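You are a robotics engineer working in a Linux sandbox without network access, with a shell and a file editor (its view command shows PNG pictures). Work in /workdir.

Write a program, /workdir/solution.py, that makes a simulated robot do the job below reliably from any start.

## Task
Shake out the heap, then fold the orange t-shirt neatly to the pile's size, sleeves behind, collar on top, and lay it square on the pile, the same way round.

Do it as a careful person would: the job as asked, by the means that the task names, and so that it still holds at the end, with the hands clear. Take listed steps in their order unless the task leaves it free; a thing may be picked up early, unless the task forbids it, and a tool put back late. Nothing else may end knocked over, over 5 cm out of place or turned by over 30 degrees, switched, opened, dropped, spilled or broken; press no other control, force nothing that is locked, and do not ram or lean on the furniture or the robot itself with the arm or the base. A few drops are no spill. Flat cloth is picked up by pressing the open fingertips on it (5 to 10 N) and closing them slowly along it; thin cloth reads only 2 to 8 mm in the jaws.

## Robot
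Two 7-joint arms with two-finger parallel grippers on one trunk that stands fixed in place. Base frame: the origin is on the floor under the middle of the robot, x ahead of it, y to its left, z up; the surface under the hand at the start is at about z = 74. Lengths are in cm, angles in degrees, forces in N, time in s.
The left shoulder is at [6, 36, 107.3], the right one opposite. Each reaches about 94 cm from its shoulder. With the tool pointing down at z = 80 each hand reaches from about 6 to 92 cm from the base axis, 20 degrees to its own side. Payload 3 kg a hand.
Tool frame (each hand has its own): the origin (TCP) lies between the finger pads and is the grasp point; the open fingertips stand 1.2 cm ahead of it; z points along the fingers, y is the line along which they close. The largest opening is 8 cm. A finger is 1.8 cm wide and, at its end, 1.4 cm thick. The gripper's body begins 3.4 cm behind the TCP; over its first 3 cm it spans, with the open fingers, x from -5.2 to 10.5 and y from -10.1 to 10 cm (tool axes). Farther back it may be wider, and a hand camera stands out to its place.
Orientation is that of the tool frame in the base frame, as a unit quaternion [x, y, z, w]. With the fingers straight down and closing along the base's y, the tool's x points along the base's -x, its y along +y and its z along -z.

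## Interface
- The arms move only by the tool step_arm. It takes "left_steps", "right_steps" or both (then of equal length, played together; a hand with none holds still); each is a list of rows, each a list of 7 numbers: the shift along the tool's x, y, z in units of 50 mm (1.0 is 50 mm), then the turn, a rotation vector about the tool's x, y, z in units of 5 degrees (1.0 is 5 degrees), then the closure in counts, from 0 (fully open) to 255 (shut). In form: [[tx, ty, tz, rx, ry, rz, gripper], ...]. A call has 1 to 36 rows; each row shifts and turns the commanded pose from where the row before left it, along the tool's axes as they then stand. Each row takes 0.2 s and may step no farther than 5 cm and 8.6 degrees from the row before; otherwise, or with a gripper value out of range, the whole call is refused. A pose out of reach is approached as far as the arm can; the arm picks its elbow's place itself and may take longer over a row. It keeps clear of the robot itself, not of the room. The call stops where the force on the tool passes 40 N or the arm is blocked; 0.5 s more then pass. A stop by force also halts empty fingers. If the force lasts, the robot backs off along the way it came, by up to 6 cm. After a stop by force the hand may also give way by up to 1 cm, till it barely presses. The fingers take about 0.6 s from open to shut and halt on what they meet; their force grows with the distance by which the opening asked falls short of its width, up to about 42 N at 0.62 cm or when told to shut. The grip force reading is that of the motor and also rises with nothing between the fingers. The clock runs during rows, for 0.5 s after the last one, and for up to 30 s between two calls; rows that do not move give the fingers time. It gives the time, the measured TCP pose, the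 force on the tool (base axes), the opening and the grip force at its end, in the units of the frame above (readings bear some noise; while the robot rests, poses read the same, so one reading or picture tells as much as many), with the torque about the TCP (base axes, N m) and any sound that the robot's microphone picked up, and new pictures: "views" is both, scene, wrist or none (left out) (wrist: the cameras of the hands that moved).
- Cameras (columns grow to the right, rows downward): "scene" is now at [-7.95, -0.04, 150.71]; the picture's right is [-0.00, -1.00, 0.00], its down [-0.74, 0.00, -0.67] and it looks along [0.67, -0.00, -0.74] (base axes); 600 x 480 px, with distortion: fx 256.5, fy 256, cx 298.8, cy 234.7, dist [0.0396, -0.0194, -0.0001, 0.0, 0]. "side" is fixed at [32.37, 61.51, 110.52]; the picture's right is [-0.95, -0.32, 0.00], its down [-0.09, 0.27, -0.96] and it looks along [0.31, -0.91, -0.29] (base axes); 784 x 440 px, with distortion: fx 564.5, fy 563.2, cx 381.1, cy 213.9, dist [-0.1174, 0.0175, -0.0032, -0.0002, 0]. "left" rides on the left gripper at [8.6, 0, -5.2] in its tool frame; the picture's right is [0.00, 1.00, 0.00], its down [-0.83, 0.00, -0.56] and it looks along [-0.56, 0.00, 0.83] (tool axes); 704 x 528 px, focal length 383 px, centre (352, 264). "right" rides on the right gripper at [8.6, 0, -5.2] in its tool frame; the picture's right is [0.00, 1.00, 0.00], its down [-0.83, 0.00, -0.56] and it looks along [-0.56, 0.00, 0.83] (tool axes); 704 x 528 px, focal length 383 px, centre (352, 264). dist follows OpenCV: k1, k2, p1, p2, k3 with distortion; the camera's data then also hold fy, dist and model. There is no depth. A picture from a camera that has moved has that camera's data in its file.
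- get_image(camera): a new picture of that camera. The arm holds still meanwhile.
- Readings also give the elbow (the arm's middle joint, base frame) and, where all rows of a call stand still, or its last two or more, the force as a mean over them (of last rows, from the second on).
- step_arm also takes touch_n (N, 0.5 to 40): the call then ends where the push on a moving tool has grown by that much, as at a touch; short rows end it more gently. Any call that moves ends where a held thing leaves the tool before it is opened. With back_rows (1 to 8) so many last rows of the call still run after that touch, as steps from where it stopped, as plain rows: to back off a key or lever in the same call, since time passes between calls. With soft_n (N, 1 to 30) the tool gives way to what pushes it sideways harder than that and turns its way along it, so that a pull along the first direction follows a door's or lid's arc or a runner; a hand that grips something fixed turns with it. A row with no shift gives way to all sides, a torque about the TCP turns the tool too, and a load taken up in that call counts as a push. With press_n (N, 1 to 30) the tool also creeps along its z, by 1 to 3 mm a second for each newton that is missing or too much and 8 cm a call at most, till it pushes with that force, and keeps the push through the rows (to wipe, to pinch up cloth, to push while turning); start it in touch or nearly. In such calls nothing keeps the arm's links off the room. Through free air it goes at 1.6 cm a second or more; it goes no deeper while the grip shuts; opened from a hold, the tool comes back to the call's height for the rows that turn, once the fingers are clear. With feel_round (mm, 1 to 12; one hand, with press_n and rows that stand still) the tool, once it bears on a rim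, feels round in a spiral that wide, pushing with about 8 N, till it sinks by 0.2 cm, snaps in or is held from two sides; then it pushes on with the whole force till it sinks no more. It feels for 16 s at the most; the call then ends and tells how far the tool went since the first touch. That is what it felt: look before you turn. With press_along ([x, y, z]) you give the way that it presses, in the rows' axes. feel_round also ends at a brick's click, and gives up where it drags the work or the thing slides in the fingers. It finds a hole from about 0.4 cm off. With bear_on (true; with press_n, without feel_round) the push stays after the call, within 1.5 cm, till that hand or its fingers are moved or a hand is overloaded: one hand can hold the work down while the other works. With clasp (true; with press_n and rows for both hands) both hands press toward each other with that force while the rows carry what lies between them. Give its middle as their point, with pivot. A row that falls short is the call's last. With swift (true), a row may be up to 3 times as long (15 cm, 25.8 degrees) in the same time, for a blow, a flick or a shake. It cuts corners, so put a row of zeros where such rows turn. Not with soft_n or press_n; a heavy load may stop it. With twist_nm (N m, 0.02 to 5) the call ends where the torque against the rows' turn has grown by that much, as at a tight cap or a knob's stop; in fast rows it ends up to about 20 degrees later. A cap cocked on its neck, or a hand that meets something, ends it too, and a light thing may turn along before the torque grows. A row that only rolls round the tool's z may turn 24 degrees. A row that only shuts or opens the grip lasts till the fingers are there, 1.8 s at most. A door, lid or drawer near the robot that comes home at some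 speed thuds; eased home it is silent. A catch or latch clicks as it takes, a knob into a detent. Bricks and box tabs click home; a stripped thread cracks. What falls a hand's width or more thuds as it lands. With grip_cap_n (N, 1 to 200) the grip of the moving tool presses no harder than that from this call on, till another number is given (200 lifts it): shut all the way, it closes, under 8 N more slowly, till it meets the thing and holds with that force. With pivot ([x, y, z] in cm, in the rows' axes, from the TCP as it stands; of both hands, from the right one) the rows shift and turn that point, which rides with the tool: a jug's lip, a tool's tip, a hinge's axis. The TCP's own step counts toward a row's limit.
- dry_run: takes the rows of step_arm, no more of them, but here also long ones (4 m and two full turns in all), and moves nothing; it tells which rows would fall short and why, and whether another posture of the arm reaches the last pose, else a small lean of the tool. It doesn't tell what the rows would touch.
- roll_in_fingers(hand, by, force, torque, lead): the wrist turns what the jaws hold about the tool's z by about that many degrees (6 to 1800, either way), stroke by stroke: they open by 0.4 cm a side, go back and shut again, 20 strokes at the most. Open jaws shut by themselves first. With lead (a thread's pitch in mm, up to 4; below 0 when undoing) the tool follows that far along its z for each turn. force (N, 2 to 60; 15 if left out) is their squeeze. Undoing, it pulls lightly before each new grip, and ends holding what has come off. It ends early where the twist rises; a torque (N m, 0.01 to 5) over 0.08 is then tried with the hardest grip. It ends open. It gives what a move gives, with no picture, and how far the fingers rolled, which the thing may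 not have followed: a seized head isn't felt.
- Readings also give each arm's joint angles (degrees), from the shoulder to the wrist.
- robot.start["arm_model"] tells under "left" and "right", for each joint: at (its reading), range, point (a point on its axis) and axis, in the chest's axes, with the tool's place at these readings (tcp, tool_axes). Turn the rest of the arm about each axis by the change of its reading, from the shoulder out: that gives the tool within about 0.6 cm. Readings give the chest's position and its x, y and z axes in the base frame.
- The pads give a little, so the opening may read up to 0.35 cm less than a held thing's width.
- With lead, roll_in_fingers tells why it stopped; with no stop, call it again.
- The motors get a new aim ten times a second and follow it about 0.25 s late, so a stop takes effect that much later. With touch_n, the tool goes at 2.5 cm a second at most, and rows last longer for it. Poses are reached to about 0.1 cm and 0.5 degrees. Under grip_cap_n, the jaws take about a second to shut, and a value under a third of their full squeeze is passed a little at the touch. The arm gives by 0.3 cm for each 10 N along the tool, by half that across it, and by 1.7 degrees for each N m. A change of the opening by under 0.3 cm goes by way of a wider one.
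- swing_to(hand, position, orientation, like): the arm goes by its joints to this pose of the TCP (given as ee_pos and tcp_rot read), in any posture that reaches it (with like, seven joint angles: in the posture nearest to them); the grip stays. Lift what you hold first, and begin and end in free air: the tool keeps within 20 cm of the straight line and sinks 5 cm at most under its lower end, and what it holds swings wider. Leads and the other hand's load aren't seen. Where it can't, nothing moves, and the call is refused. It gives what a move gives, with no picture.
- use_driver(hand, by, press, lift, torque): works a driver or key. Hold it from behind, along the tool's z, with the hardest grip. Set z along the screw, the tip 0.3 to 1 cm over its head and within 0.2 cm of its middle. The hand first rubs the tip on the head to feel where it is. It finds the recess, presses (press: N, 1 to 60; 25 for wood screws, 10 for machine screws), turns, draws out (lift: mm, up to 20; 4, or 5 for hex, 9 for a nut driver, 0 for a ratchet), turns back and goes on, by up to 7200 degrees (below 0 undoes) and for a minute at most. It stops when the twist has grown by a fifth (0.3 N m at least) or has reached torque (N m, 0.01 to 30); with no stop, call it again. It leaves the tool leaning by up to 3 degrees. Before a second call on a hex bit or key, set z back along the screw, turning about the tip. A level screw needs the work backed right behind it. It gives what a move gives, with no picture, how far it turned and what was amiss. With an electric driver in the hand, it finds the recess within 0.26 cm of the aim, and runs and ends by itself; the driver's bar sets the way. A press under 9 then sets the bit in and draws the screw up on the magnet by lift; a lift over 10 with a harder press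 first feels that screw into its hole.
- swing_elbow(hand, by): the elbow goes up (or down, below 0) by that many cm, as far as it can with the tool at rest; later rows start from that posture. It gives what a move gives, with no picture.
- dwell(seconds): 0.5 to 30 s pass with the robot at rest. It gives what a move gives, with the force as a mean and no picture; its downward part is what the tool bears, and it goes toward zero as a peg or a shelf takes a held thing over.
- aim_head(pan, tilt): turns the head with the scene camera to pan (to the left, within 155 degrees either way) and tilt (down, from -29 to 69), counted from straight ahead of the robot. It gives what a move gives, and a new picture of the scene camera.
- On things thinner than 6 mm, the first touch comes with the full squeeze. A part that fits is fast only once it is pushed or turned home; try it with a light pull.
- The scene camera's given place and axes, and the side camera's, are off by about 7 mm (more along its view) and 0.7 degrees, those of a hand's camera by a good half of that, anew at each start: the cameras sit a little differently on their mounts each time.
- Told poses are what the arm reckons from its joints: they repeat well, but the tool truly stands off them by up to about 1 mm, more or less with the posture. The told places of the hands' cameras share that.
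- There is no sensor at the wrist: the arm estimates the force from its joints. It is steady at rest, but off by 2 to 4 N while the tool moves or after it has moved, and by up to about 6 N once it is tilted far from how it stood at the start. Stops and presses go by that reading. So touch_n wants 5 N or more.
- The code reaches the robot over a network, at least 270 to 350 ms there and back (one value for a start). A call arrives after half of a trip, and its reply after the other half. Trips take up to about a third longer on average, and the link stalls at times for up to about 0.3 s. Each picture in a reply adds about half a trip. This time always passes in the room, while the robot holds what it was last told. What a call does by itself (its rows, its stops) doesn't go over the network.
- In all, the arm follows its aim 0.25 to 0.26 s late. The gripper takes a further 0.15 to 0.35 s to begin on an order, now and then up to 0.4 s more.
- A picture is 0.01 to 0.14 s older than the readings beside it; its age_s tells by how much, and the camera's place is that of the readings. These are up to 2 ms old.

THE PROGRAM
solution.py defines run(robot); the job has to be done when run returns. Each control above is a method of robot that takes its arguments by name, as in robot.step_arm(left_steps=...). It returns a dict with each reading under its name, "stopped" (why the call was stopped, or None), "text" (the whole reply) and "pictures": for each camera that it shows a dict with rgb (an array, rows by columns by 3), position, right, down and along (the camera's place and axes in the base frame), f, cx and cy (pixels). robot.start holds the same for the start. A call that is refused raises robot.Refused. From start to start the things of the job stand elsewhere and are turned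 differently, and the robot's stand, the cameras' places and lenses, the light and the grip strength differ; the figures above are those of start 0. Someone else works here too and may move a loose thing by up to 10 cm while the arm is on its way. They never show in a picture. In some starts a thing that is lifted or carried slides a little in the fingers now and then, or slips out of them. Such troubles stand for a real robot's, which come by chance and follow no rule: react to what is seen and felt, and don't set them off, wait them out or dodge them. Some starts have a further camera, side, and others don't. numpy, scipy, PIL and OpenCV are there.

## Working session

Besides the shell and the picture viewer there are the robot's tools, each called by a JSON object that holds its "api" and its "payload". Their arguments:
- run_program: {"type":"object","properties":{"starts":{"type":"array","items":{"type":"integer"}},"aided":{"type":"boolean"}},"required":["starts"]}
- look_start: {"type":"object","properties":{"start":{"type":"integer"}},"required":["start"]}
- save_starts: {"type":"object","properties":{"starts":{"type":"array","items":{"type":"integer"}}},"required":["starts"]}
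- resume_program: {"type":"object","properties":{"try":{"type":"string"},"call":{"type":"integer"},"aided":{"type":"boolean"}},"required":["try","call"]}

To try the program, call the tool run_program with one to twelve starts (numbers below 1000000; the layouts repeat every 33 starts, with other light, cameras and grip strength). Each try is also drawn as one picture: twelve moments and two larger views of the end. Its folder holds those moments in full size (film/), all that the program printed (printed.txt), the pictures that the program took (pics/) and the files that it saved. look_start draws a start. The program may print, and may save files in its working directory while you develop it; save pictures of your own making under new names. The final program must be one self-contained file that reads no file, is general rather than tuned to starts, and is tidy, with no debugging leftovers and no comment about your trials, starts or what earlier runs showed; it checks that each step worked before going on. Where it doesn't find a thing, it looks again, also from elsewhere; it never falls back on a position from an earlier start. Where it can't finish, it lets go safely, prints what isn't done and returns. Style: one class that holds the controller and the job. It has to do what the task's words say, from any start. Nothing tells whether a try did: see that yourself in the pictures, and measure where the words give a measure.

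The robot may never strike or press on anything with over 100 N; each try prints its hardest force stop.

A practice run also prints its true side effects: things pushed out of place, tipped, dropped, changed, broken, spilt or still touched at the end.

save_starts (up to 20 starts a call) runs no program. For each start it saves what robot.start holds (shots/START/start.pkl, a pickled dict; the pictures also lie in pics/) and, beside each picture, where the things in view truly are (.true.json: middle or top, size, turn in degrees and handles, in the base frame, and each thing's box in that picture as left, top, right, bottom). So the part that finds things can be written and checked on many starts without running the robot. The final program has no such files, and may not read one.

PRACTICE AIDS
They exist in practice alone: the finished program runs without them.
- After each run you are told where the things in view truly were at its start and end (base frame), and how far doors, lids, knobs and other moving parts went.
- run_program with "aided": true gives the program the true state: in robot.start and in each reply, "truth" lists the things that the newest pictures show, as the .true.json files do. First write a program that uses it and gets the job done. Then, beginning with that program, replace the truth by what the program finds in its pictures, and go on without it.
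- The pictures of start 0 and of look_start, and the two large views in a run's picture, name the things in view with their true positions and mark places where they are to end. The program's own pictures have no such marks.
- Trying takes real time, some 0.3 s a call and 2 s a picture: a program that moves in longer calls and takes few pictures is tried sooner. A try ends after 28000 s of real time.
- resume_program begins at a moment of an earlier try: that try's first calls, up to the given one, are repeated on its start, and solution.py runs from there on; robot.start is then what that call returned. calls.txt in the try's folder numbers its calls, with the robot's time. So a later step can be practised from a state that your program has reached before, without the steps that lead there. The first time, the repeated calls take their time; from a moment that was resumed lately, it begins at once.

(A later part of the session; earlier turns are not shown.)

```bash
cd /workdir && mkdir -p tmp && cat > tmp/ov.py <<'E'
import pickle,json,numpy as np,cv2
ims=[]
for s in range(35):
    d=pickle.load(open(f'shots/{s}/start.pkl','rb'))
    t=json.load(open(f'shots/{s}/pics/000_scene.true.json'))
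    print(s,list(d['pictures']),d['left_ee_pos'],d['right_ee_pos'],d['head pan, tilt'],d['chest position'])
    for x in t['things']:
        print('    ',{k:v for k,v in x.items() if k not in('box','corners','tilt')})
    im=d['pictures']['scene']['rgb'][100:380,40:560].copy()
    cv2.putText(im,str(s),(5,25),0,1,(255,0,0),2)
    ims.append(cv2.resize(im,None,fx=.75,fy=.75,interpolation=cv2.INTER_AREA))
M=np.vstack([np.hstack(ims[i:i+5]) for i in range(0,35,5)])
cv2.imwrite('tmp/ov.png',M[...,::-1])
E
python3 tmp/ov.py; python3 -c "
import numpy,scipy,cv2,PIL;print(numpy.__version__,scipy.__version__,cv2.__version__,PIL.__version__)
import pkgutil;print([m.name for m in pkgutil.iter_modules() if 'site' in str(m.module_finder)])"
```

```text
0 ['scene', 'right', 'left', 'side'] [49.1, 19.77, 104.75] [52.49, -23.26, 101.04] [-0.3, 47.7] [-0.01, 0.01, 107.31]
     {'name': 'orange painting t-shirt', 'centre': [63.2, 6.9, 76.2], 'top_z': 80.5, 'own_corners': [[58.2, 4.5, 74.3], [63.6, 7.5, 74.2], [66.6, 0.8, 74.1], [58.5, 18.3, 74.2]], 'lies_open': 0.22, 'neck': [67.7, 10.5, 74.2]}
     {'name': 'folded orange t-shirt', 'centre': [63.5, -30.5, 78.1], 'size': [18.9, 22.9, 2.1], 'yaw': -83.0, 'foot_top_z': [77.1, 79.2]}
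     {'name': 'folded orange t-shirt', 'centre': [64.6, -29.6, 76.0], 'size': [18.9, 22.9, 2.1], 'yaw': -86.0, 'foot_top_z': [74.8, 77.2]}
     {'name': 'shirt pile board', 'centre': [63.9, -30.0, 74.5], 'size': [22.0, 27.0, 1.0], 'yaw': -85.0, 'foot_top_z': [74.0, 75.0]}
1 ['scene', 'right', 'left', 'side'] [61.54, 30.98, 106.32] [59.04, -24.03, 101.66] [-5.7, 47.7] [0.01, 0.0, 107.29]
     {'name': 'orange painting t-shirt', 'centre': [60.0, 1.5, 76.2], 'top_z': 80.5, 'own_corners': [[55.0, -1.0, 74.3], [60.4, 2.1, 74.2], [63.5, -4.6, 74.1], [55.2, 12.9, 74.2]], 'lies_open': 0.22, 'neck': [64.5, 5.2, 74.2]}
     {'name': 'folded orange t-shirt', 'centre': [57.4, -38.6, 78.1], 'size': [18.9, 22.9, 2.1], 'yaw': -75.0, 'foot_top_z': [77.1, 79.2]}
     {'name': 'folded orange t-shirt', 'centre': [58.4, -37.3, 76.0], 'size': [18.9, 22.9, 2.1], 'yaw': -78.0, 'foot_top_z': [74.8, 77.2]}
     {'name': 'shirt pile board', 'centre': [57.8, -38.0, 74.5], 'size': [22.0, 27.0, 1.0], 'yaw': -77.0, 'foot_top_z': [74.0, 75.0]}
2 ['scene', 'right', 'left', 'side'] [55.22, 21.47, 101.37] [55.12, -18.69, 99.95] [-6.2, 50.2] [0.01, -0.0, 107.3]
     {'name': 'orange painting t-shirt', 'centre': [58.7, -0.4, 76.2], 'top_z': 80.5, 'own_corners': [[53.8, -2.9, 74.3], [59.1, 0.2, 74.2], [62.2, -6.5, 74.1], [53.9, 10.9, 74.2]], 'lies_open': 0.22, 'neck': [63.2, 3.3, 74.2]}
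     {'name': 'folded orange t-shirt', 'centre': [55.5, -26.2, 78.1], 'size': [18.9, 22.9, 2.1], 'yaw': -107.0, 'foot_top_z': [77.1, 79.2]}
     {'name': 'folded orange t-shirt', 'centre': [56.5, -26.1, 76.0], 'size': [18.9, 22.9, 2.1], 'yaw': -110.0, 'foot_top_z': [74.8, 77.2]}
     {'name': 'shirt pile board', 'centre': [56.2, -26.0, 74.5], 'size': [22.0, 27.0, 1.0], 'yaw': -108.0, 'foot_top_z': [74.0, 75.0]}
3 ['scene', 'right', 'left', 'side'] [64.05, 19.05, 100.91] [51.25, -19.84, 99.94] [1.1, 45.9] [0.01, -0.01, 107.31]
     {'name': 'orange painting t-shirt', 'centre': [64.0, -0.1, 76.2], 'top_z': 80.5, 'own_corners': [[59.4, -3.1, 74.3], [64.3, 0.6, 74.2], [68.1, -5.7, 74.1], [58.0, 10.7, 74.2]], 'lies_open': 0.22, 'neck': [68.1, 4.1, 74.2]}
     {'name': 'folded orange t-shirt', 'centre': [59.7, -27.4, 78.1], 'size': [18.9, 22.9, 2.1], 'yaw': -69.0, 'foot_top_z': [77.1, 79.2]}
     {'name': 'folded orange t-shirt', 'centre': [60.5, -26.6, 76.0], 'size': [18.9, 22.9, 2.1], 'yaw': -72.0, 'foot_top_z': [74.8, 77.2]}
     {'name': 'shirt pile board', 'centre': [60.0, -26.8, 74.5], 'size': [22.0, 27.0, 1.0], 'yaw': -70.0, 'foot_top_z': [74.0, 75.0]}
4 ['scene', 'right', 'left', 'side'] [42.85, 29.25, 100.44] [60.78, -21.71, 106.61] [8.4, 47.8] [0.01, -0.0, 107.31]
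     {'name': 'orange painting t-shirt', 'centre': [58.6, 9.6, 76.2], 'top_z': 80.5, 'own_corners': [[53.4, 7.6, 74.3], [59.0, 10.1, 74.2], [61.5, 3.2, 74.1], [54.9, 21.3, 74.2]], 'lies_open': 0.22, 'neck': [63.4, 12.8, 74.2]}
     {'name': 'folded orange t-shirt', 'centre': [55.9, -24.5, 78.1], 'size': [18.9, 22.9, 2.1], 'yaw': -95.0, 'foot_top_z': [77.1, 79.2]}
     {'name': 'folded orange t-shirt', 'centre': [56.9, -24.6, 76.0], 'size': [18.9, 22.9, 2.1], 'yaw': -97.0, 'foot_top_z': [74.8, 77.2]}
     {'name': 'shirt pile board', 'centre': [56.5, -24.1, 74.5], 'size': [22.0, 27.0, 1.0], 'yaw': -96.0, 'foot_top_z': [74.0, 75.0]}
5 ['scene', 'right', 'left', 'side'] [53.14, 25.48, 100.53] [46.68, -25.47, 104.61] [0.8, 42.4] [0.01, -0.01, 107.29]
     {'name': 'orange painting t-shirt', 'centre': [63.1, -0.5, 76.2], 'top_z': 80.5, 'own_corners': [[58.2, -3.1, 74.3], [63.5, 0.1, 74.2], [66.8, -6.5, 74.1], [58.1, 10.7, 74.2]], 'lies_open': 0.22, 'neck': [67.5, 3.3, 74.2]}
     {'name': 'folded orange t-shirt', 'centre': [58.1, -31.9, 78.1], 'size': [18.9, 22.9, 2.1], 'yaw': -94.0, 'foot_top_z': [77.1, 79.2]}
     {'name': 'folded orange t-shirt', 'centre': [59.1, -32.0, 76.0], 'size': [18.9, 22.9, 2.1], 'yaw': -96.0, 'foot_top_z': [74.8, 77.2]}
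     {'name': 'shirt pile board', 'centre': [58.6, -31.5, 74.5], 'size': [22.0, 27.0, 1.0], 'yaw': -95.0, 'foot_top_z': [74.0, 75.0]}
6 ['scene', 'right', 'left', 'side'] [54.57, 27.48, 99.75] [51.15, -10.09, 107.24] [8.7, 43.8] [-0.01, 0.0, 107.3]
     {'name': 'orange painting t-shirt', 'centre': [69.1, 10.4, 76.2], 'top_z': 80.5, 'own_corners': [[63.8, 8.9, 74.3], [69.6, 10.9, 74.2], [71.4, 3.8, 74.1], [66.6, 22.4, 74.2]], 'lies_open': 0.22, 'neck': [74.2, 13.1, 74.2]}
     {'name': 'folded orange t-shirt', 'centre': [68.0, -22.6, 78.1], 'size': [18.9, 22.9, 2.1], 'yaw': -60.0, 'foot_top_z': [77.1, 79.2]}
     {'name': 'folded orange t-shirt', 'centre': [68.6, -22.2, 76.0], 'size': [18.9, 22.9, 2.1], 'yaw': -63.0, 'foot_top_z': [74.8, 77.2]}
     {'name': 'shirt pile board', 'centre': [68.2, -22.0, 74.5], 'size': [22.0, 27.0, 1.0], 'yaw': -61.0, 'foot_top_z': [74.0, 75.0]}
7 ['scene', 'right', 'left', 'side'] [62.42, 4.38, 107.98] [53.07, -39.01, 108.43] [-6.4, 44.6] [-0.01, -0.0, 107.3]
     {'name': 'orange painting t-shirt', 'centre': [70.6, -18.7, 76.2], 'top_z': 80.5, 'own_corners': [[65.4, -20.7, 74.3], [71.0, -18.2, 74.2], [73.5, -25.1, 74.1], [67.0, -7.0, 74.2]], 'lies_open': 0.22, 'neck': [75.4, -15.5, 74.2]}
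     {'name': 'folded orange t-shirt', 'centre': [68.0, -48.9, 78.1], 'size': [18.9, 22.9, 2.1], 'yaw': -61.0, 'foot_top_z': [77.1, 79.2]}
     {'name': 'folded orange t-shirt', 'centre': [68.6, -48.4, 76.0], 'size': [18.9, 22.9, 2.1], 'yaw': -63.0, 'foot_top_z': [74.8, 77.2]}
     {'name': 'shirt pile board', 'centre': [68.3, -48.2, 74.5], 'size': [22.0, 27.0, 1.0], 'yaw': -62.0, 'foot_top_z': [74.0, 75.0]}
8 ['scene', 'right', 'left', 'side'] [51.74, 31.72, 109.2] [55.54, -12.49, 107.18] [5.4, 45.1] [0.01, 0.01, 107.3]
     {'name': 'orange painting t-shirt', 'centre': [66.5, 10.2, 76.2], 'top_z': 80.5, 'own_corners': [[61.9, 7.2, 74.3], [66.8, 10.8, 74.2], [70.6, 4.5, 74.1], [60.5, 21.0, 74.2]], 'lies_open': 0.22, 'neck': [70.6, 14.3, 74.2]}
     {'name': 'folded orange t-shirt', 'centre': [62.7, -26.6, 78.1], 'size': [18.9, 22.9, 2.1], 'yaw': -75.0, 'foot_top_z': [77.1, 79.2]}
     {'name': 'folded orange t-shirt', 'centre': [63.7, -25.4, 76.0], 'size': [18.9, 22.9, 2.1], 'yaw': -78.0, 'foot_top_z': [74.8, 77.2]}
     {'name': 'shirt pile board', 'centre': [63.1, -26.1, 74.5], 'size': [22.0, 27.0, 1.0], 'yaw': -76.0, 'foot_top_z': [74.0, 75.0]}
9 ['scene', 'right', 'left', 'side'] [54.67, 38.26, 109.14] [53.39, -14.12, 109.46] [9.4, 46.9] [0.01, -0.01, 107.29]
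     {'name': 'orange painting t-shirt', 'centre': [58.0, 10.5, 76.2], 'top_z': 80.5, 'own_corners': [[53.4, 7.4, 74.3], [58.3, 11.2, 74.2], [62.2, 4.9, 74.1], [51.9, 21.2, 74.2]], 'lies_open': 0.22, 'neck': [62.0, 14.7, 74.2]}
     {'name': 'folded orange t-shirt', 'centre': [59.3, -26.7, 78.1], 'size': [18.9, 22.9, 2.1], 'yaw': -94.0, 'foot_top_z': [77.1, 79.2]}
     {'name': 'folded orange t-shirt', 'centre': [60.3, -26.8, 76.0], 'size': [18.9, 22.9, 2.1], 'yaw': -97.0, 'foot_top_z': [74.8, 77.2]}
     {'name': 'shirt pile board', 'centre': [59.9, -26.2, 74.5], 'size': [22.0, 27.0, 1.0], 'yaw': -96.0, 'foot_top_z': [74.0, 75.0]}
10 ['scene', 'right', 'left', 'side'] [54.89, 21.53, 101.71] [54.52, -16.14, 105.52] [6.0, 46.4] [-0.0, -0.0, 107.3]
     {'name': 'orange painting t-shirt', 'centre': [63.5, 4.1, 76.2], 'top_z': 80.5, 'own_corners': [[58.4, 2.0, 74.3], [64.0, 4.7, 74.2], [66.6, -2.2, 74.1], [59.6, 15.8, 74.2]], 'lies_open': 0.22, 'neck': [68.2, 7.4, 74.2]}
     {'name': 'folded orange t-shirt', 'centre': [64.6, -27.5, 78.1], 'size': [18.9, 22.9, 2.1], 'yaw': -90.0, 'foot_top_z': [77.1, 79.2]}
     {'name': 'folded orange t-shirt', 'centre': [65.6, -27.2, 76.0], 'size': [18.9, 22.9, 2.1], 'yaw': -93.0, 'foot_top_z': [74.8, 77.2]}
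     {'name': 'shirt pile board', 'centre': [65.1, -27.0, 74.5], 'size': [22.0, 27.0, 1.0], 'yaw': -91.0, 'foot_top_z': [74.0, 75.0]}
11 ['scene', 'right', 'left', 'side'] [53.95, 18.11, 100.1] [65.36, -24.79, 102.81] [1.1, 49.0] [-0.01, -0.01, 107.28]
     {'name': 'orange painting t-shirt', 'centre': [56.2, -0.5, 76.2], 'top_z': 80.5, 'own_corners': [[51.1, -2.6, 74.3], [56.7, 0.0, 74.2], [59.2, -6.8, 74.1], [52.4, 11.2, 74.2]], 'lies_open': 0.22, 'neck': [61.0, 2.8, 74.2]}
     {'name': 'folded orange t-shirt', 'centre': [59.0, -26.1, 78.1], 'size': [18.9, 22.9, 2.1], 'yaw': -107.0, 'foot_top_z': [77.1, 79.2]}
     {'name': 'folded orange t-shirt', 'centre': [59.9, -26.0, 76.0], 'size': [18.9, 22.9, 2.1], 'yaw': -110.0, 'foot_top_z': [74.8, 77.2]}
     {'name': 'shirt pile board', 'centre': [59.6, -25.8, 74.5], 'size': [22.0, 27.0, 1.0], 'yaw': -108.0, 'foot_top_z': [74.0, 75.0]}
12 ['scene', 'right', 'left', 'side'] [46.14, 31.93, 105.7] [53.89, -18.66, 104.0] [6.9, 49.0] [-0.01, -0.01, 107.28]
     {'name': 'orange painting t-shirt', 'centre': [66.7, 10.1, 76.2], 'top_z': 80.5, 'own_corners': [[61.5, 8.1, 74.3], [67.1, 10.6, 74.2], [69.5, 3.7, 74.1], [63.1, 21.9, 74.2]], 'lies_open': 0.22, 'neck': [71.5, 13.3, 74.2]}
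     {'name': 'folded orange t-shirt', 'centre': [64.3, -22.3, 78.1], 'size': [18.9, 22.9, 2.1], 'yaw': -77.0, 'foot_top_z': [77.1, 79.2]}
     {'name': 'folded orange t-shirt', 'centre': [65.3, -21.1, 76.0], 'size': [18.9, 22.9, 2.1], 'yaw': -79.0, 'foot_top_z': [74.8, 77.2]}
     {'name': 'shirt pile board', 'centre': [64.7, -21.7, 74.5], 'size': [22.0, 27.0, 1.0], 'yaw': -78.0, 'foot_top_z': [74.0, 75.0]}
13 ['scene', 'right', 'left', 'side'] [57.63, 18.43, 109.63] [51.61, -29.52, 107.76] [-10.8, 33.3] [0.01, -0.01, 107.29]
     {'name': 'orange painting t-shirt', 'centre': [69.5, 0.9, 76.2], 'top_z': 80.5, 'own_corners': [[64.7, -1.9, 74.3], [69.8, 1.5, 74.2], [73.4, -4.9, 74.1], [63.9, 11.9, 74.2]], 'lies_open': 0.22, 'neck': [73.7, 4.9, 74.2]}
     {'name': 'folded orange t-shirt', 'centre': [65.7, -36.0, 78.1], 'size': [18.9, 22.9, 2.1], 'yaw': -70.0, 'foot_top_z': [77.1, 79.2]}
     {'name': 'folded orange t-shirt', 'centre': [66.6, -35.0, 76.0], 'size': [18.9, 22.9, 2.1], 'yaw': -73.0, 'foot_top_z': [74.8, 77.2]}
     {'name': 'shirt pile board', 'centre': [66.1, -35.4, 74.5], 'size': [22.0, 27.0, 1.0], 'yaw': -71.0, 'foot_top_z': [74.0, 75.0]}
14 ['scene', 'right', 'left', 'side'] [59.29, 27.83, 105.35] [52.36, -20.14, 108.24] [-1.8, 48.8] [0.01, 0.01, 107.31]
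     {'name': 'orange painting t-shirt', 'centre': [63.4, 4.7, 76.2], 'top_z': 80.5, 'own_corners': [[58.6, 1.9, 74.3], [63.7, 5.3, 74.2], [67.3, -1.1, 74.1], [57.8, 15.7, 74.2]], 'lies_open': 0.22, 'neck': [67.6, 8.6, 74.2]}
     {'name': 'folded orange t-shirt', 'centre': [62.7, -23.1, 78.1], 'size': [18.9, 22.9, 2.1], 'yaw': -98.0, 'foot_top_z': [77.1, 79.2]}
     {'name': 'folded orange t-shirt', 'centre': [63.7, -23.5, 76.0], 'size': [18.9, 22.9, 2.1], 'yaw': -101.0, 'foot_top_z': [74.8, 77.2]}
     {'name': 'shirt pile board', 'centre': [63.3, -22.7, 74.5], 'size': [22.0, 27.0, 1.0], 'yaw': -99.0, 'foot_top_z': [74.0, 75.0]}
15 ['scene', 'right', 'left', 'side'] [48.33, 21.92, 99.85] [60.67, -34.62, 105.0] [5.6, 47.6] [0.0, -0.02, 107.29]
     {'name': 'orange painting t-shirt', 'centre': [64.6, 0.3, 76.2], 'top_z': 80.5, 'own_corners': [[59.3, -1.5, 74.3], [65.0, 0.8, 74.2], [67.2, -6.2, 74.1], [61.4, 12.2, 74.2]], 'lies_open': 0.22, 'neck': [69.5, 3.3, 74.2]}
     {'name': 'folded orange t-shirt', 'centre': [58.8, -28.1, 78.1], 'size': [18.9, 22.9, 2.1], 'yaw': -122.0, 'foot_top_z': [77.1, 79.2]}
     {'name': 'folded orange t-shirt', 'centre': [59.6, -27.8, 76.0], 'size': [18.9, 22.9, 2.1], 'yaw': -124.0, 'foot_top_z': [74.8, 77.2]}
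     {'name': 'shirt pile board', 'centre': [59.5, -27.9, 74.5], 'size': [22.0, 27.0, 1.0], 'yaw': -123.0, 'foot_top_z': [74.0, 75.0]}
16 ['scene', 'right', 'left', 'side'] [50.91, 19.2, 102.03] [59.91, -33.49, 103.89] [-3.2, 46.0] [0.0, -0.0, 107.29]
     {'name': 'orange painting t-shirt', 'centre': [65.0, 0.0, 76.2], 'top_z': 80.5, 'own_corners': [[60.1, -2.5, 74.3], [65.4, 0.6, 74.2], [68.5, -6.1, 74.1], [60.1, 11.3, 74.2]], 'lies_open': 0.22, 'neck': [69.5, 3.7, 74.2]}
     {'name': 'folded orange t-shirt', 'centre': [59.7, -32.0, 78.1], 'size': [18.9, 22.9, 2.1], 'yaw': -77.0, 'foot_top_z': [77.1, 79.2]}
     {'name': 'folded orange t-shirt', 'centre': [60.8, -30.7, 76.0], 'size': [18.9, 22.9, 2.1], 'yaw': -80.0, 'foot_top_z': [74.8, 77.2]}
     {'name': 'shirt pile board', 'centre': [60.1, -31.4, 74.5], 'size': [22.0, 27.0, 1.0], 'yaw': -79.0, 'foot_top_z': [74.0, 75.0]}
17 ['scene', 'right', 'left', 'side'] [64.81, 11.36, 101.59] [52.42, -30.56, 106.89] [-8.2, 47.4] [-0.0, -0.01, 107.29]
     {'name': 'orange painting t-shirt', 'centre': [62.0, -9.4, 76.2], 'top_z': 80.5, 'own_corners': [[56.8, -11.3, 74.3], [62.4, -8.9, 74.2], [64.8, -15.8, 74.1], [58.5, 2.4, 74.1]], 'lies_open': 0.22, 'neck': [66.8, -6.3, 74.2]}
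     {'name': 'folded orange t-shirt', 'centre': [64.3, -39.5, 78.1], 'size': [18.9, 22.9, 2.1], 'yaw': -119.0, 'foot_top_z': [77.1, 79.2]}
     {'name': 'folded orange t-shirt', 'centre': [65.2, -39.2, 76.0], 'size': [18.9, 22.9, 2.1], 'yaw': -121.0, 'foot_top_z': [74.8, 77.2]}
     {'name': 'shirt pile board', 'centre': [65.0, -39.3, 74.5], 'size': [22.0, 27.0, 1.0], 'yaw': -120.0, 'foot_top_z': [74.0, 75.0]}
18 ['scene', 'right', 'left', 'side'] [54.2, 15.16, 100.65] [59.05, -35.18, 108.56] [0.9, 47.3] [-0.01, -0.01, 107.29]
     {'name': 'orange painting t-shirt', 'centre': [61.9, -4.6, 76.2], 'top_z': 80.5, 'own_corners': [[57.4, -7.7, 74.3], [62.2, -3.9, 74.2], [66.2, -10.1, 74.1], [55.7, 6.0, 74.2]], 'lies_open': 0.22, 'neck': [65.9, -0.3, 74.2]}
     {'name': 'folded orange t-shirt', 'centre': [56.4, -36.2, 78.1], 'size': [18.9, 22.9, 2.1], 'yaw': -116.0, 'foot_top_z': [77.1, 79.2]}
     {'name': 'folded orange t-shirt', 'centre': [57.3, -35.8, 76.0], 'size': [18.9, 22.9, 2.1], 'yaw': -119.0, 'foot_top_z': [74.8, 77.2]}
     {'name': 'shirt pile board', 'centre': [57.0, -36.0, 74.5], 'size': [22.0, 27.0, 1.0], 'yaw': -118.0, 'foot_top_z': [74.0, 75.0]}
19 ['scene', 'right', 'left', 'side'] [62.99, 2.82, 103.35] [52.19, -43.64, 103.04] [-20.6, 45.8] [0.0, -0.0, 107.29]
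     {'name': 'orange painting t-shirt', 'centre': [66.4, -24.4, 76.2], 'top_z': 80.5, 'own_corners': [[61.3, -26.6, 74.3], [66.8, -23.8, 74.2], [69.5, -30.7, 74.1], [62.2, -12.8, 74.2]], 'lies_open': 0.22, 'neck': [71.0, -21.0, 74.2]}
     {'name': 'folded orange t-shirt', 'centre': [62.6, -62.7, 78.1], 'size': [18.9, 22.9, 2.1], 'yaw': -81.0, 'foot_top_z': [77.1, 79.2]}
     {'name': 'folded orange t-shirt', 'centre': [63.7, -61.6, 76.0], 'size': [18.9, 22.9, 2.1], 'yaw': -84.0, 'foot_top_z': [74.8, 77.2]}
     {'name': 'shirt pile board', 'centre': [63.1, -62.2, 74.5], 'size': [22.0, 27.0, 1.0], 'yaw': -82.0, 'foot_top_z': [74.0, 75.0]}
20 ['scene', 'right', 'left', 'side'] [51.74, 28.55, 105.38] [59.44, -26.62, 104.86] [-10.8, 44.0] [0.01, 0.0, 107.29]
     {'name': 'orange painting t-shirt', 'centre': [63.0, 4.9, 76.2], 'top_z': 80.5, 'own_corners': [[57.7, 3.2, 74.3], [63.5, 5.4, 74.2], [65.5, -1.7, 74.1], [60.2, 16.9, 74.2]], 'lies_open': 0.22, 'neck': [68.0, 7.8, 74.2]}
     {'name': 'folded orange t-shirt', 'centre': [56.3, -33.4, 78.1], 'size': [18.9, 22.9, 2.1], 'yaw': -76.0, 'foot_top_z': [77.1, 79.2]}
     {'name': 'folded orange t-shirt', 'centre': [57.3, -32.2, 76.0], 'size': [18.9, 22.9, 2.1], 'yaw': -78.0, 'foot_top_z': [74.8, 77.2]}
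     {'name': 'shirt pile board', 'centre': [56.7, -32.9, 74.5], 'size': [22.0, 27.0, 1.0], 'yaw': -77.0, 'foot_top_z': [74.0, 75.0]}
21 ['scene', 'right', 'left', 'side'] [57.41, 38.93, 101.11] [63.87, -20.79, 105.77] [2.6, 48.0] [-0.0, -0.0, 107.29]
     {'name': 'orange painting t-shirt', 'centre': [61.0, 9.7, 76.2], 'top_z': 80.5, 'own_corners': [[56.1, 7.0, 74.3], [61.3, 10.3, 74.2], [64.7, 3.8, 74.1], [55.6, 20.8, 74.1]], 'lies_open': 0.22, 'neck': [65.2, 13.6, 74.2]}
     {'name': 'folded orange t-shirt', 'centre': [61.3, -17.8, 78.1], 'size': [18.9, 22.9, 2.1], 'yaw': -111.0, 'foot_top_z': [77.1, 79.2]}
     {'name': 'folded orange t-shirt', 'centre': [62.2, -17.4, 76.0], 'size': [18.9, 22.9, 2.1], 'yaw': -114.0, 'foot_top_z': [74.8, 77.2]}
     {'name': 'shirt pile board', 'centre': [61.9, -17.5, 74.5], 'size': [22.0, 27.0, 1.0], 'yaw': -112.0, 'foot_top_z': [74.0, 75.0]}
22 ['scene', 'right', 'left', 'side'] [48.51, 23.59, 107.11] [63.81, -24.29, 100.08] [5.1, 47.4] [0.0, 0.01, 107.29]
     {'name': 'orange painting t-shirt', 'centre': [62.2, 5.3, 76.2], 'top_z': 80.5, 'own_corners': [[57.1, 3.0, 74.3], [62.6, 5.9, 74.2], [65.4, -0.9, 74.1], [57.9, 16.8, 74.2]], 'lies_open': 0.22, 'neck': [66.8, 8.8, 74.2]}
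     {'name': 'folded orange t-shirt', 'centre': [58.7, -32.3, 78.1], 'size': [18.9, 22.9, 2.1], 'yaw': -101.0, 'foot_top_z': [77.1, 79.2]}
     {'name': 'folded orange t-shirt', 'centre': [59.7, -32.6, 76.0], 'size': [18.9, 22.9, 2.1], 'yaw': -103.0, 'foot_top_z': [74.8, 77.2]}
     {'name': 'shirt pile board', 'centre': [59.3, -32.0, 74.5], 'size': [22.0, 27.0, 1.0], 'yaw': -102.0, 'foot_top_z': [74.0, 75.0]}
23 ['scene', 'right', 'left', 'side'] [63.54, 22.36, 104.08] [48.05, -26.12, 105.91] [3.6, 44.9] [-0.01, 0.01, 107.29]
     {'name': 'orange painting t-shirt', 'centre': [65.9, 0.5, 76.2], 'top_z': 80.5, 'own_corners': [[61.0, -2.1, 74.3], [66.3, 1.1, 74.2], [69.5, -5.5, 74.1], [61.0, 11.8, 74.1]], 'lies_open': 0.22, 'neck': [70.3, 4.2, 74.2]}
     {'name': 'folded orange t-shirt', 'centre': [56.1, -35.9, 78.1], 'size': [18.9, 22.9, 2.1], 'yaw': -109.0, 'foot_top_z': [77.1, 79.2]}
     {'name': 'folded orange t-shirt', 'centre': [57.0, -35.6, 76.0], 'size': [18.9, 22.9, 2.1], 'yaw': -111.0, 'foot_top_z': [74.8, 77.2]}
     {'name': 'shirt pile board', 'centre': [56.7, -35.6, 74.5], 'size': [22.0, 27.0, 1.0], 'yaw': -110.0, 'foot_top_z': [74.0, 75.0]}
24 ['scene', 'right', 'left', 'side'] [58.51, 20.88, 99.37] [50.22, -24.92, 108.76] [3.2, 50.6] [-0.01, -0.01, 107.3]
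     {'name': 'orange painting t-shirt', 'centre': [52.9, 0.7, 76.2], 'top_z': 80.5, 'own_corners': [[47.6, -1.1, 74.3], [53.3, 1.2, 74.2], [55.4, -5.8, 74.1], [49.8, 12.6, 74.2]], 'lies_open': 0.22, 'neck': [57.8, 3.7, 74.2]}
     {'name': 'folded orange t-shirt', 'centre': [56.1, -27.2, 78.1], 'size': [18.9, 22.9, 2.1], 'yaw': -94.0, 'foot_top_z': [77.1, 79.2]}
     {'name': 'folded orange t-shirt', 'centre': [57.1, -27.3, 76.0], 'size': [18.9, 22.9, 2.1], 'yaw': -97.0, 'foot_top_z': [74.8, 77.2]}
     {'name': 'shirt pile board', 'centre': [56.6, -26.8, 74.5], 'size': [22.0, 27.0, 1.0], 'yaw': -95.0, 'foot_top_z': [74.0, 75.0]}
25 ['scene', 'right', 'left', 'side'] [56.85, 17.92, 104.03] [59.85, -21.25, 103.94] [3.0, 44.5] [0.01, -0.0, 107.3]
     {'name': 'orange painting t-shirt', 'centre': [68.8, 0.2, 76.2], 'top_z': 80.5, 'own_corners': [[64.1, -2.7, 74.3], [69.1, 0.9, 74.2], [72.8, -5.5, 74.1], [63.1, 11.1, 74.2]], 'lies_open': 0.22, 'neck': [72.9, 4.3, 74.2]}
     {'name': 'folded orange t-shirt', 'centre': [61.4, -35.0, 78.1], 'size': [18.9, 22.9, 2.1], 'yaw': -97.0, 'foot_top_z': [77.1, 79.2]}
     {'name': 'folded orange t-shirt', 'centre': [62.4, -35.4, 76.0], 'size': [18.9, 22.9, 2.1], 'yaw': -100.0, 'foot_top_z': [74.8, 77.2]}
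     {'name': 'shirt pile board', 'centre': [61.9, -34.6, 74.5], 'size': [22.0, 27.0, 1.0], 'yaw': -99.0, 'foot_top_z': [74.0, 75.0]}
26 ['scene', 'right', 'left', 'side'] [54.46, 29.91, 99.25] [64.27, -18.15, 108.56] [4.8, 47.5] [-0.0, 0.01, 107.32]
     {'name': 'orange painting t-shirt', 'centre': [61.0, 5.6, 76.2], 'top_z': 80.5, 'own_corners': [[56.0, 3.2, 74.3], [61.4, 6.2, 74.2], [64.3, -0.6, 74.1], [56.5, 17.1, 74.2]], 'lies_open': 0.22, 'neck': [65.5, 9.1, 74.2]}
     {'name': 'folded orange t-shirt', 'centre': [58.4, -31.5, 78.1], 'size': [18.9, 22.9, 2.1], 'yaw': -83.0, 'foot_top_z': [77.1, 79.2]}
     {'name': 'folded orange t-shirt', 'centre': [59.6, -30.6, 76.0], 'size': [18.9, 22.9, 2.1], 'yaw': -85.0, 'foot_top_z': [74.8, 77.2]}
     {'name': 'shirt pile board', 'centre': [58.9, -31.0, 74.5], 'size': [22.0, 27.0, 1.0], 'yaw': -84.0, 'foot_top_z': [74.0, 75.0]}
27 ['scene', 'right', 'left', 'side'] [52.49, 29.25, 107.1] [62.81, -29.16, 108.18] [1.7, 47.2] [-0.02, -0.0, 107.28]
     {'name': 'orange painting t-shirt', 'centre': [65.8, 4.7, 76.2], 'top_z': 80.5, 'own_corners': [[60.7, 2.6, 74.3], [66.3, 5.2, 74.2], [68.7, -1.7, 74.1], [62.1, 16.4, 74.2]], 'lies_open': 0.22, 'neck': [70.6, 7.9, 74.2]}
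     {'name': 'folded orange t-shirt', 'centre': [58.3, -28.5, 78.1], 'size': [18.9, 22.9, 2.1], 'yaw': -115.0, 'foot_top_z': [77.1, 79.2]}
     {'name': 'folded orange t-shirt', 'centre': [59.2, -28.0, 76.0], 'size': [18.9, 22.9, 2.1], 'yaw': -118.0, 'foot_top_z': [74.8, 77.2]}
     {'name': 'shirt pile board', 'centre': [59.0, -28.3, 74.5], 'size': [22.0, 27.0, 1.0], 'yaw': -116.0, 'foot_top_z': [74.0, 75.0]}
28 ['scene', 'right', 'left', 'side'] [65.08, 25.1, 101.32] [57.16, -20.65, 106.63] [-3.8, 46.6] [-0.0, 0.02, 107.3]
     {'name': 'orange painting t-shirt', 'centre': [66.5, 2.0, 76.2], 'top_z': 80.5, 'own_corners': [[61.4, -0.3, 74.3], [66.9, 2.6, 74.2], [69.7, -4.2, 74.1], [62.2, 13.5, 74.2]], 'lies_open': 0.22, 'neck': [71.1, 5.5, 74.2]}
     {'name': 'folded orange t-shirt', 'centre': [58.8, -35.9, 78.1], 'size': [18.9, 22.9, 2.1], 'yaw': -83.0, 'foot_top_z': [77.1, 79.2]}
     {'name': 'folded orange t-shirt', 'centre': [60.0, -35.0, 76.0], 'size': [18.9, 22.9, 2.1], 'yaw': -86.0, 'foot_top_z': [74.8, 77.2]}
     {'name': 'shirt pile board', 'centre': [59.3, -35.4, 74.5], 'size': [22.0, 27.0, 1.0], 'yaw': -85.0, 'foot_top_z': [74.0, 75.0]}
29 ['scene', 'right', 'left', 'side'] [52.32, 8.11, 99.22] [55.28, -37.95, 108.35] [0.2, 47.3] [0.02, -0.02, 107.31]
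     {'name': 'orange painting t-shirt', 'centre': [66.8, -9.0, 76.2], 'top_z': 80.5, 'own_corners': [[61.8, -11.4, 74.3], [67.2, -8.4, 74.2], [70.1, -15.2, 74.1], [62.3, 2.5, 74.2]], 'lies_open': 0.22, 'neck': [71.3, -5.5, 74.2]}
     {'name': 'folded orange t-shirt', 'centre': [68.5, -48.6, 78.1], 'size': [18.9, 22.9, 2.1], 'yaw': -84.0, 'foot_top_z': [77.1, 79.2]}
     {'name': 'folded orange t-shirt', 'centre': [69.7, -47.8, 76.0], 'size': [18.9, 22.9, 2.1], 'yaw': -87.0, 'foot_top_z': [74.8, 77.2]}
     {'name': 'shirt pile board', 'centre': [68.9, -48.0, 74.5], 'size': [22.0, 27.0, 1.0], 'yaw': -86.0, 'foot_top_z': [74.0, 75.0]}
30 ['scene', 'right', 'left', 'side'] [46.83, 22.73, 101.58] [52.82, -17.85, 108.35] [-1.4, 47.1] [0.0, 0.0, 107.31]
     {'name': 'orange painting t-shirt', 'centre': [62.3, -0.5, 76.2], 'top_z': 80.5, 'own_corners': [[57.1, -2.4, 74.3], [62.7, 0.0, 74.2], [65.0, -7.0, 74.1], [59.0, 11.3, 74.2]], 'lies_open': 0.22, 'neck': [67.2, 2.5, 74.2]}
     {'name': 'folded orange t-shirt', 'centre': [59.3, -34.0, 78.1], 'size': [18.9, 22.9, 2.1], 'yaw': -89.0, 'foot_top_z': [77.1, 79.2]}
     {'name': 'folded orange t-shirt', 'centre': [60.3, -33.7, 76.0], 'size': [18.9, 22.9, 2.1], 'yaw': -92.0, 'foot_top_z': [74.8, 77.2]}
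     {'name': 'shirt pile board', 'centre': [59.8, -33.5, 74.5], 'size': [22.0, 27.0, 1.0], 'yaw': -91.0, 'foot_top_z': [74.0, 75.0]}
31 ['scene', 'right', 'left', 'side'] [51.06, 27.47, 104.22] [51.22, -20.41, 109.43] [-8.7, 37.2] [-0.01, -0.01, 107.29]
     {'name': 'orange painting t-shirt', 'centre': [64.3, 6.9, 76.2], 'top_z': 80.5, 'own_corners': [[59.2, 4.6, 74.3], [64.7, 7.5, 74.2], [67.5, 0.7, 74.1], [59.9, 18.4, 74.2]], 'lies_open': 0.22, 'neck': [68.9, 10.4, 74.2]}
     {'name': 'folded orange t-shirt', 'centre': [59.0, -24.1, 78.1], 'size': [18.9, 22.9, 2.1], 'yaw': -63.0, 'foot_top_z': [77.1, 79.2]}
     {'name': 'folded orange t-shirt', 'centre': [59.7, -23.6, 76.0], 'size': [18.9, 22.9, 2.1], 'yaw': -66.0, 'foot_top_z': [74.8, 77.2]}
     {'name': 'shirt pile board', 'centre': [59.3, -23.4, 74.5], 'size': [22.0, 27.0, 1.0], 'yaw': -65.0, 'foot_top_z': [74.0, 75.0]}
32 ['scene', 'right', 'left', 'side'] [50.52, 21.49, 104.84] [58.98, -23.08, 102.52] [1.7, 52.2] [0.01, 0.0, 107.29]
     {'name': 'orange painting t-shirt', 'centre': [59.2, 5.4, 76.2], 'top_z': 80.5, 'own_corners': [[54.6, 2.4, 74.3], [59.5, 6.1, 74.2], [63.3, -0.2, 74.1], [53.2, 16.2, 74.2]], 'lies_open': 0.22, 'neck': [63.2, 9.6, 74.2]}
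     {'name': 'folded orange t-shirt', 'centre': [61.8, -27.2, 78.1], 'size': [18.9, 22.9, 2.1], 'yaw': -71.0, 'foot_top_z': [77.1, 79.2]}
     {'name': 'folded orange t-shirt', 'centre': [62.7, -26.2, 76.0], 'size': [18.9, 22.9, 2.1], 'yaw': -73.0, 'foot_top_z': [74.8, 77.2]}
     {'name': 'shirt pile board', 'centre': [62.2, -26.6, 74.5], 'size': [22.0, 27.0, 1.0], 'yaw': -72.0, 'foot_top_z': [74.0, 75.0]}
33 ['scene', 'right', 'left', 'side'] [52.83, 26.1, 99.91] [58.7, -16.55, 106.96] [7.2, 46.1] [-0.0, -0.01, 107.3]
     {'name': 'orange painting t-shirt', 'centre': [63.2, 6.9, 76.2], 'top_z': 80.5, 'own_corners': [[58.2, 4.5, 74.3], [63.6, 7.5, 74.2], [66.6, 0.8, 74.1], [58.5, 18.3, 74.2]], 'lies_open': 0.22, 'neck': [67.7, 10.5, 74.2]}
     {'name': 'folded orange t-shirt', 'centre': [63.5, -30.5, 78.1], 'size': [18.9, 22.9, 2.1], 'yaw': -83.0, 'foot_top_z': [77.1, 79.2]}
     {'name': 'folded orange t-shirt', 'centre': [64.6, -29.6, 76.0], 'size': [18.9, 22.9, 2.1], 'yaw': -86.0, 'foot_top_z': [74.8, 77.2]}
     {'name': 'shirt pile board', 'centre': [63.9, -30.0, 74.5], 'size': [22.0, 27.0, 1.0], 'yaw': -85.0, 'foot_top_z': [74.0, 75.0]}
34 ['scene', 'right', 'left', 'side'] [53.01, 20.8, 103.23] [57.16, -31.93, 107.98] [6.0, 48.5] [-0.01, 0.0, 107.29]
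     {'name': 'orange painting t-shirt', 'centre': [60.0, 1.5, 76.2], 'top_z': 80.5, 'own_corners': [[55.0, -1.0, 74.3], [60.4, 2.1, 74.2], [63.5, -4.6, 74.1], [55.2, 12.8, 74.2]], 'lies_open': 0.22, 'neck': [64.5, 5.1, 74.2]}
     {'name': 'folded orange t-shirt', 'centre': [57.4, -38.6, 78.1], 'size': [18.9, 22.9, 2.1], 'yaw': -75.0, 'foot_top_z': [77.1, 79.2]}
     {'name': 'folded orange t-shirt', 'centre': [58.4, -37.3, 76.0], 'size': [18.9, 22.9, 2.1], 'yaw': -78.0, 'foot_top_z': [74.8, 77.2]}
     {'name': 'shirt pile board', 'centre': [57.8, -38.0, 74.5], 'size': [22.0, 27.0, 1.0], 'yaw': -77.0, 'foot_top_z': [74.0, 75.0]}
2.3.5 1.16.1 4.12.0 12.3.0
['OpenGL', 'PIL', 'absl', 'etils', 'fsspec', 'glfw', 'importlib_resources', 'mujoco', 'numpy', 'scipy', 'typing_extensions', 'zipp']
```

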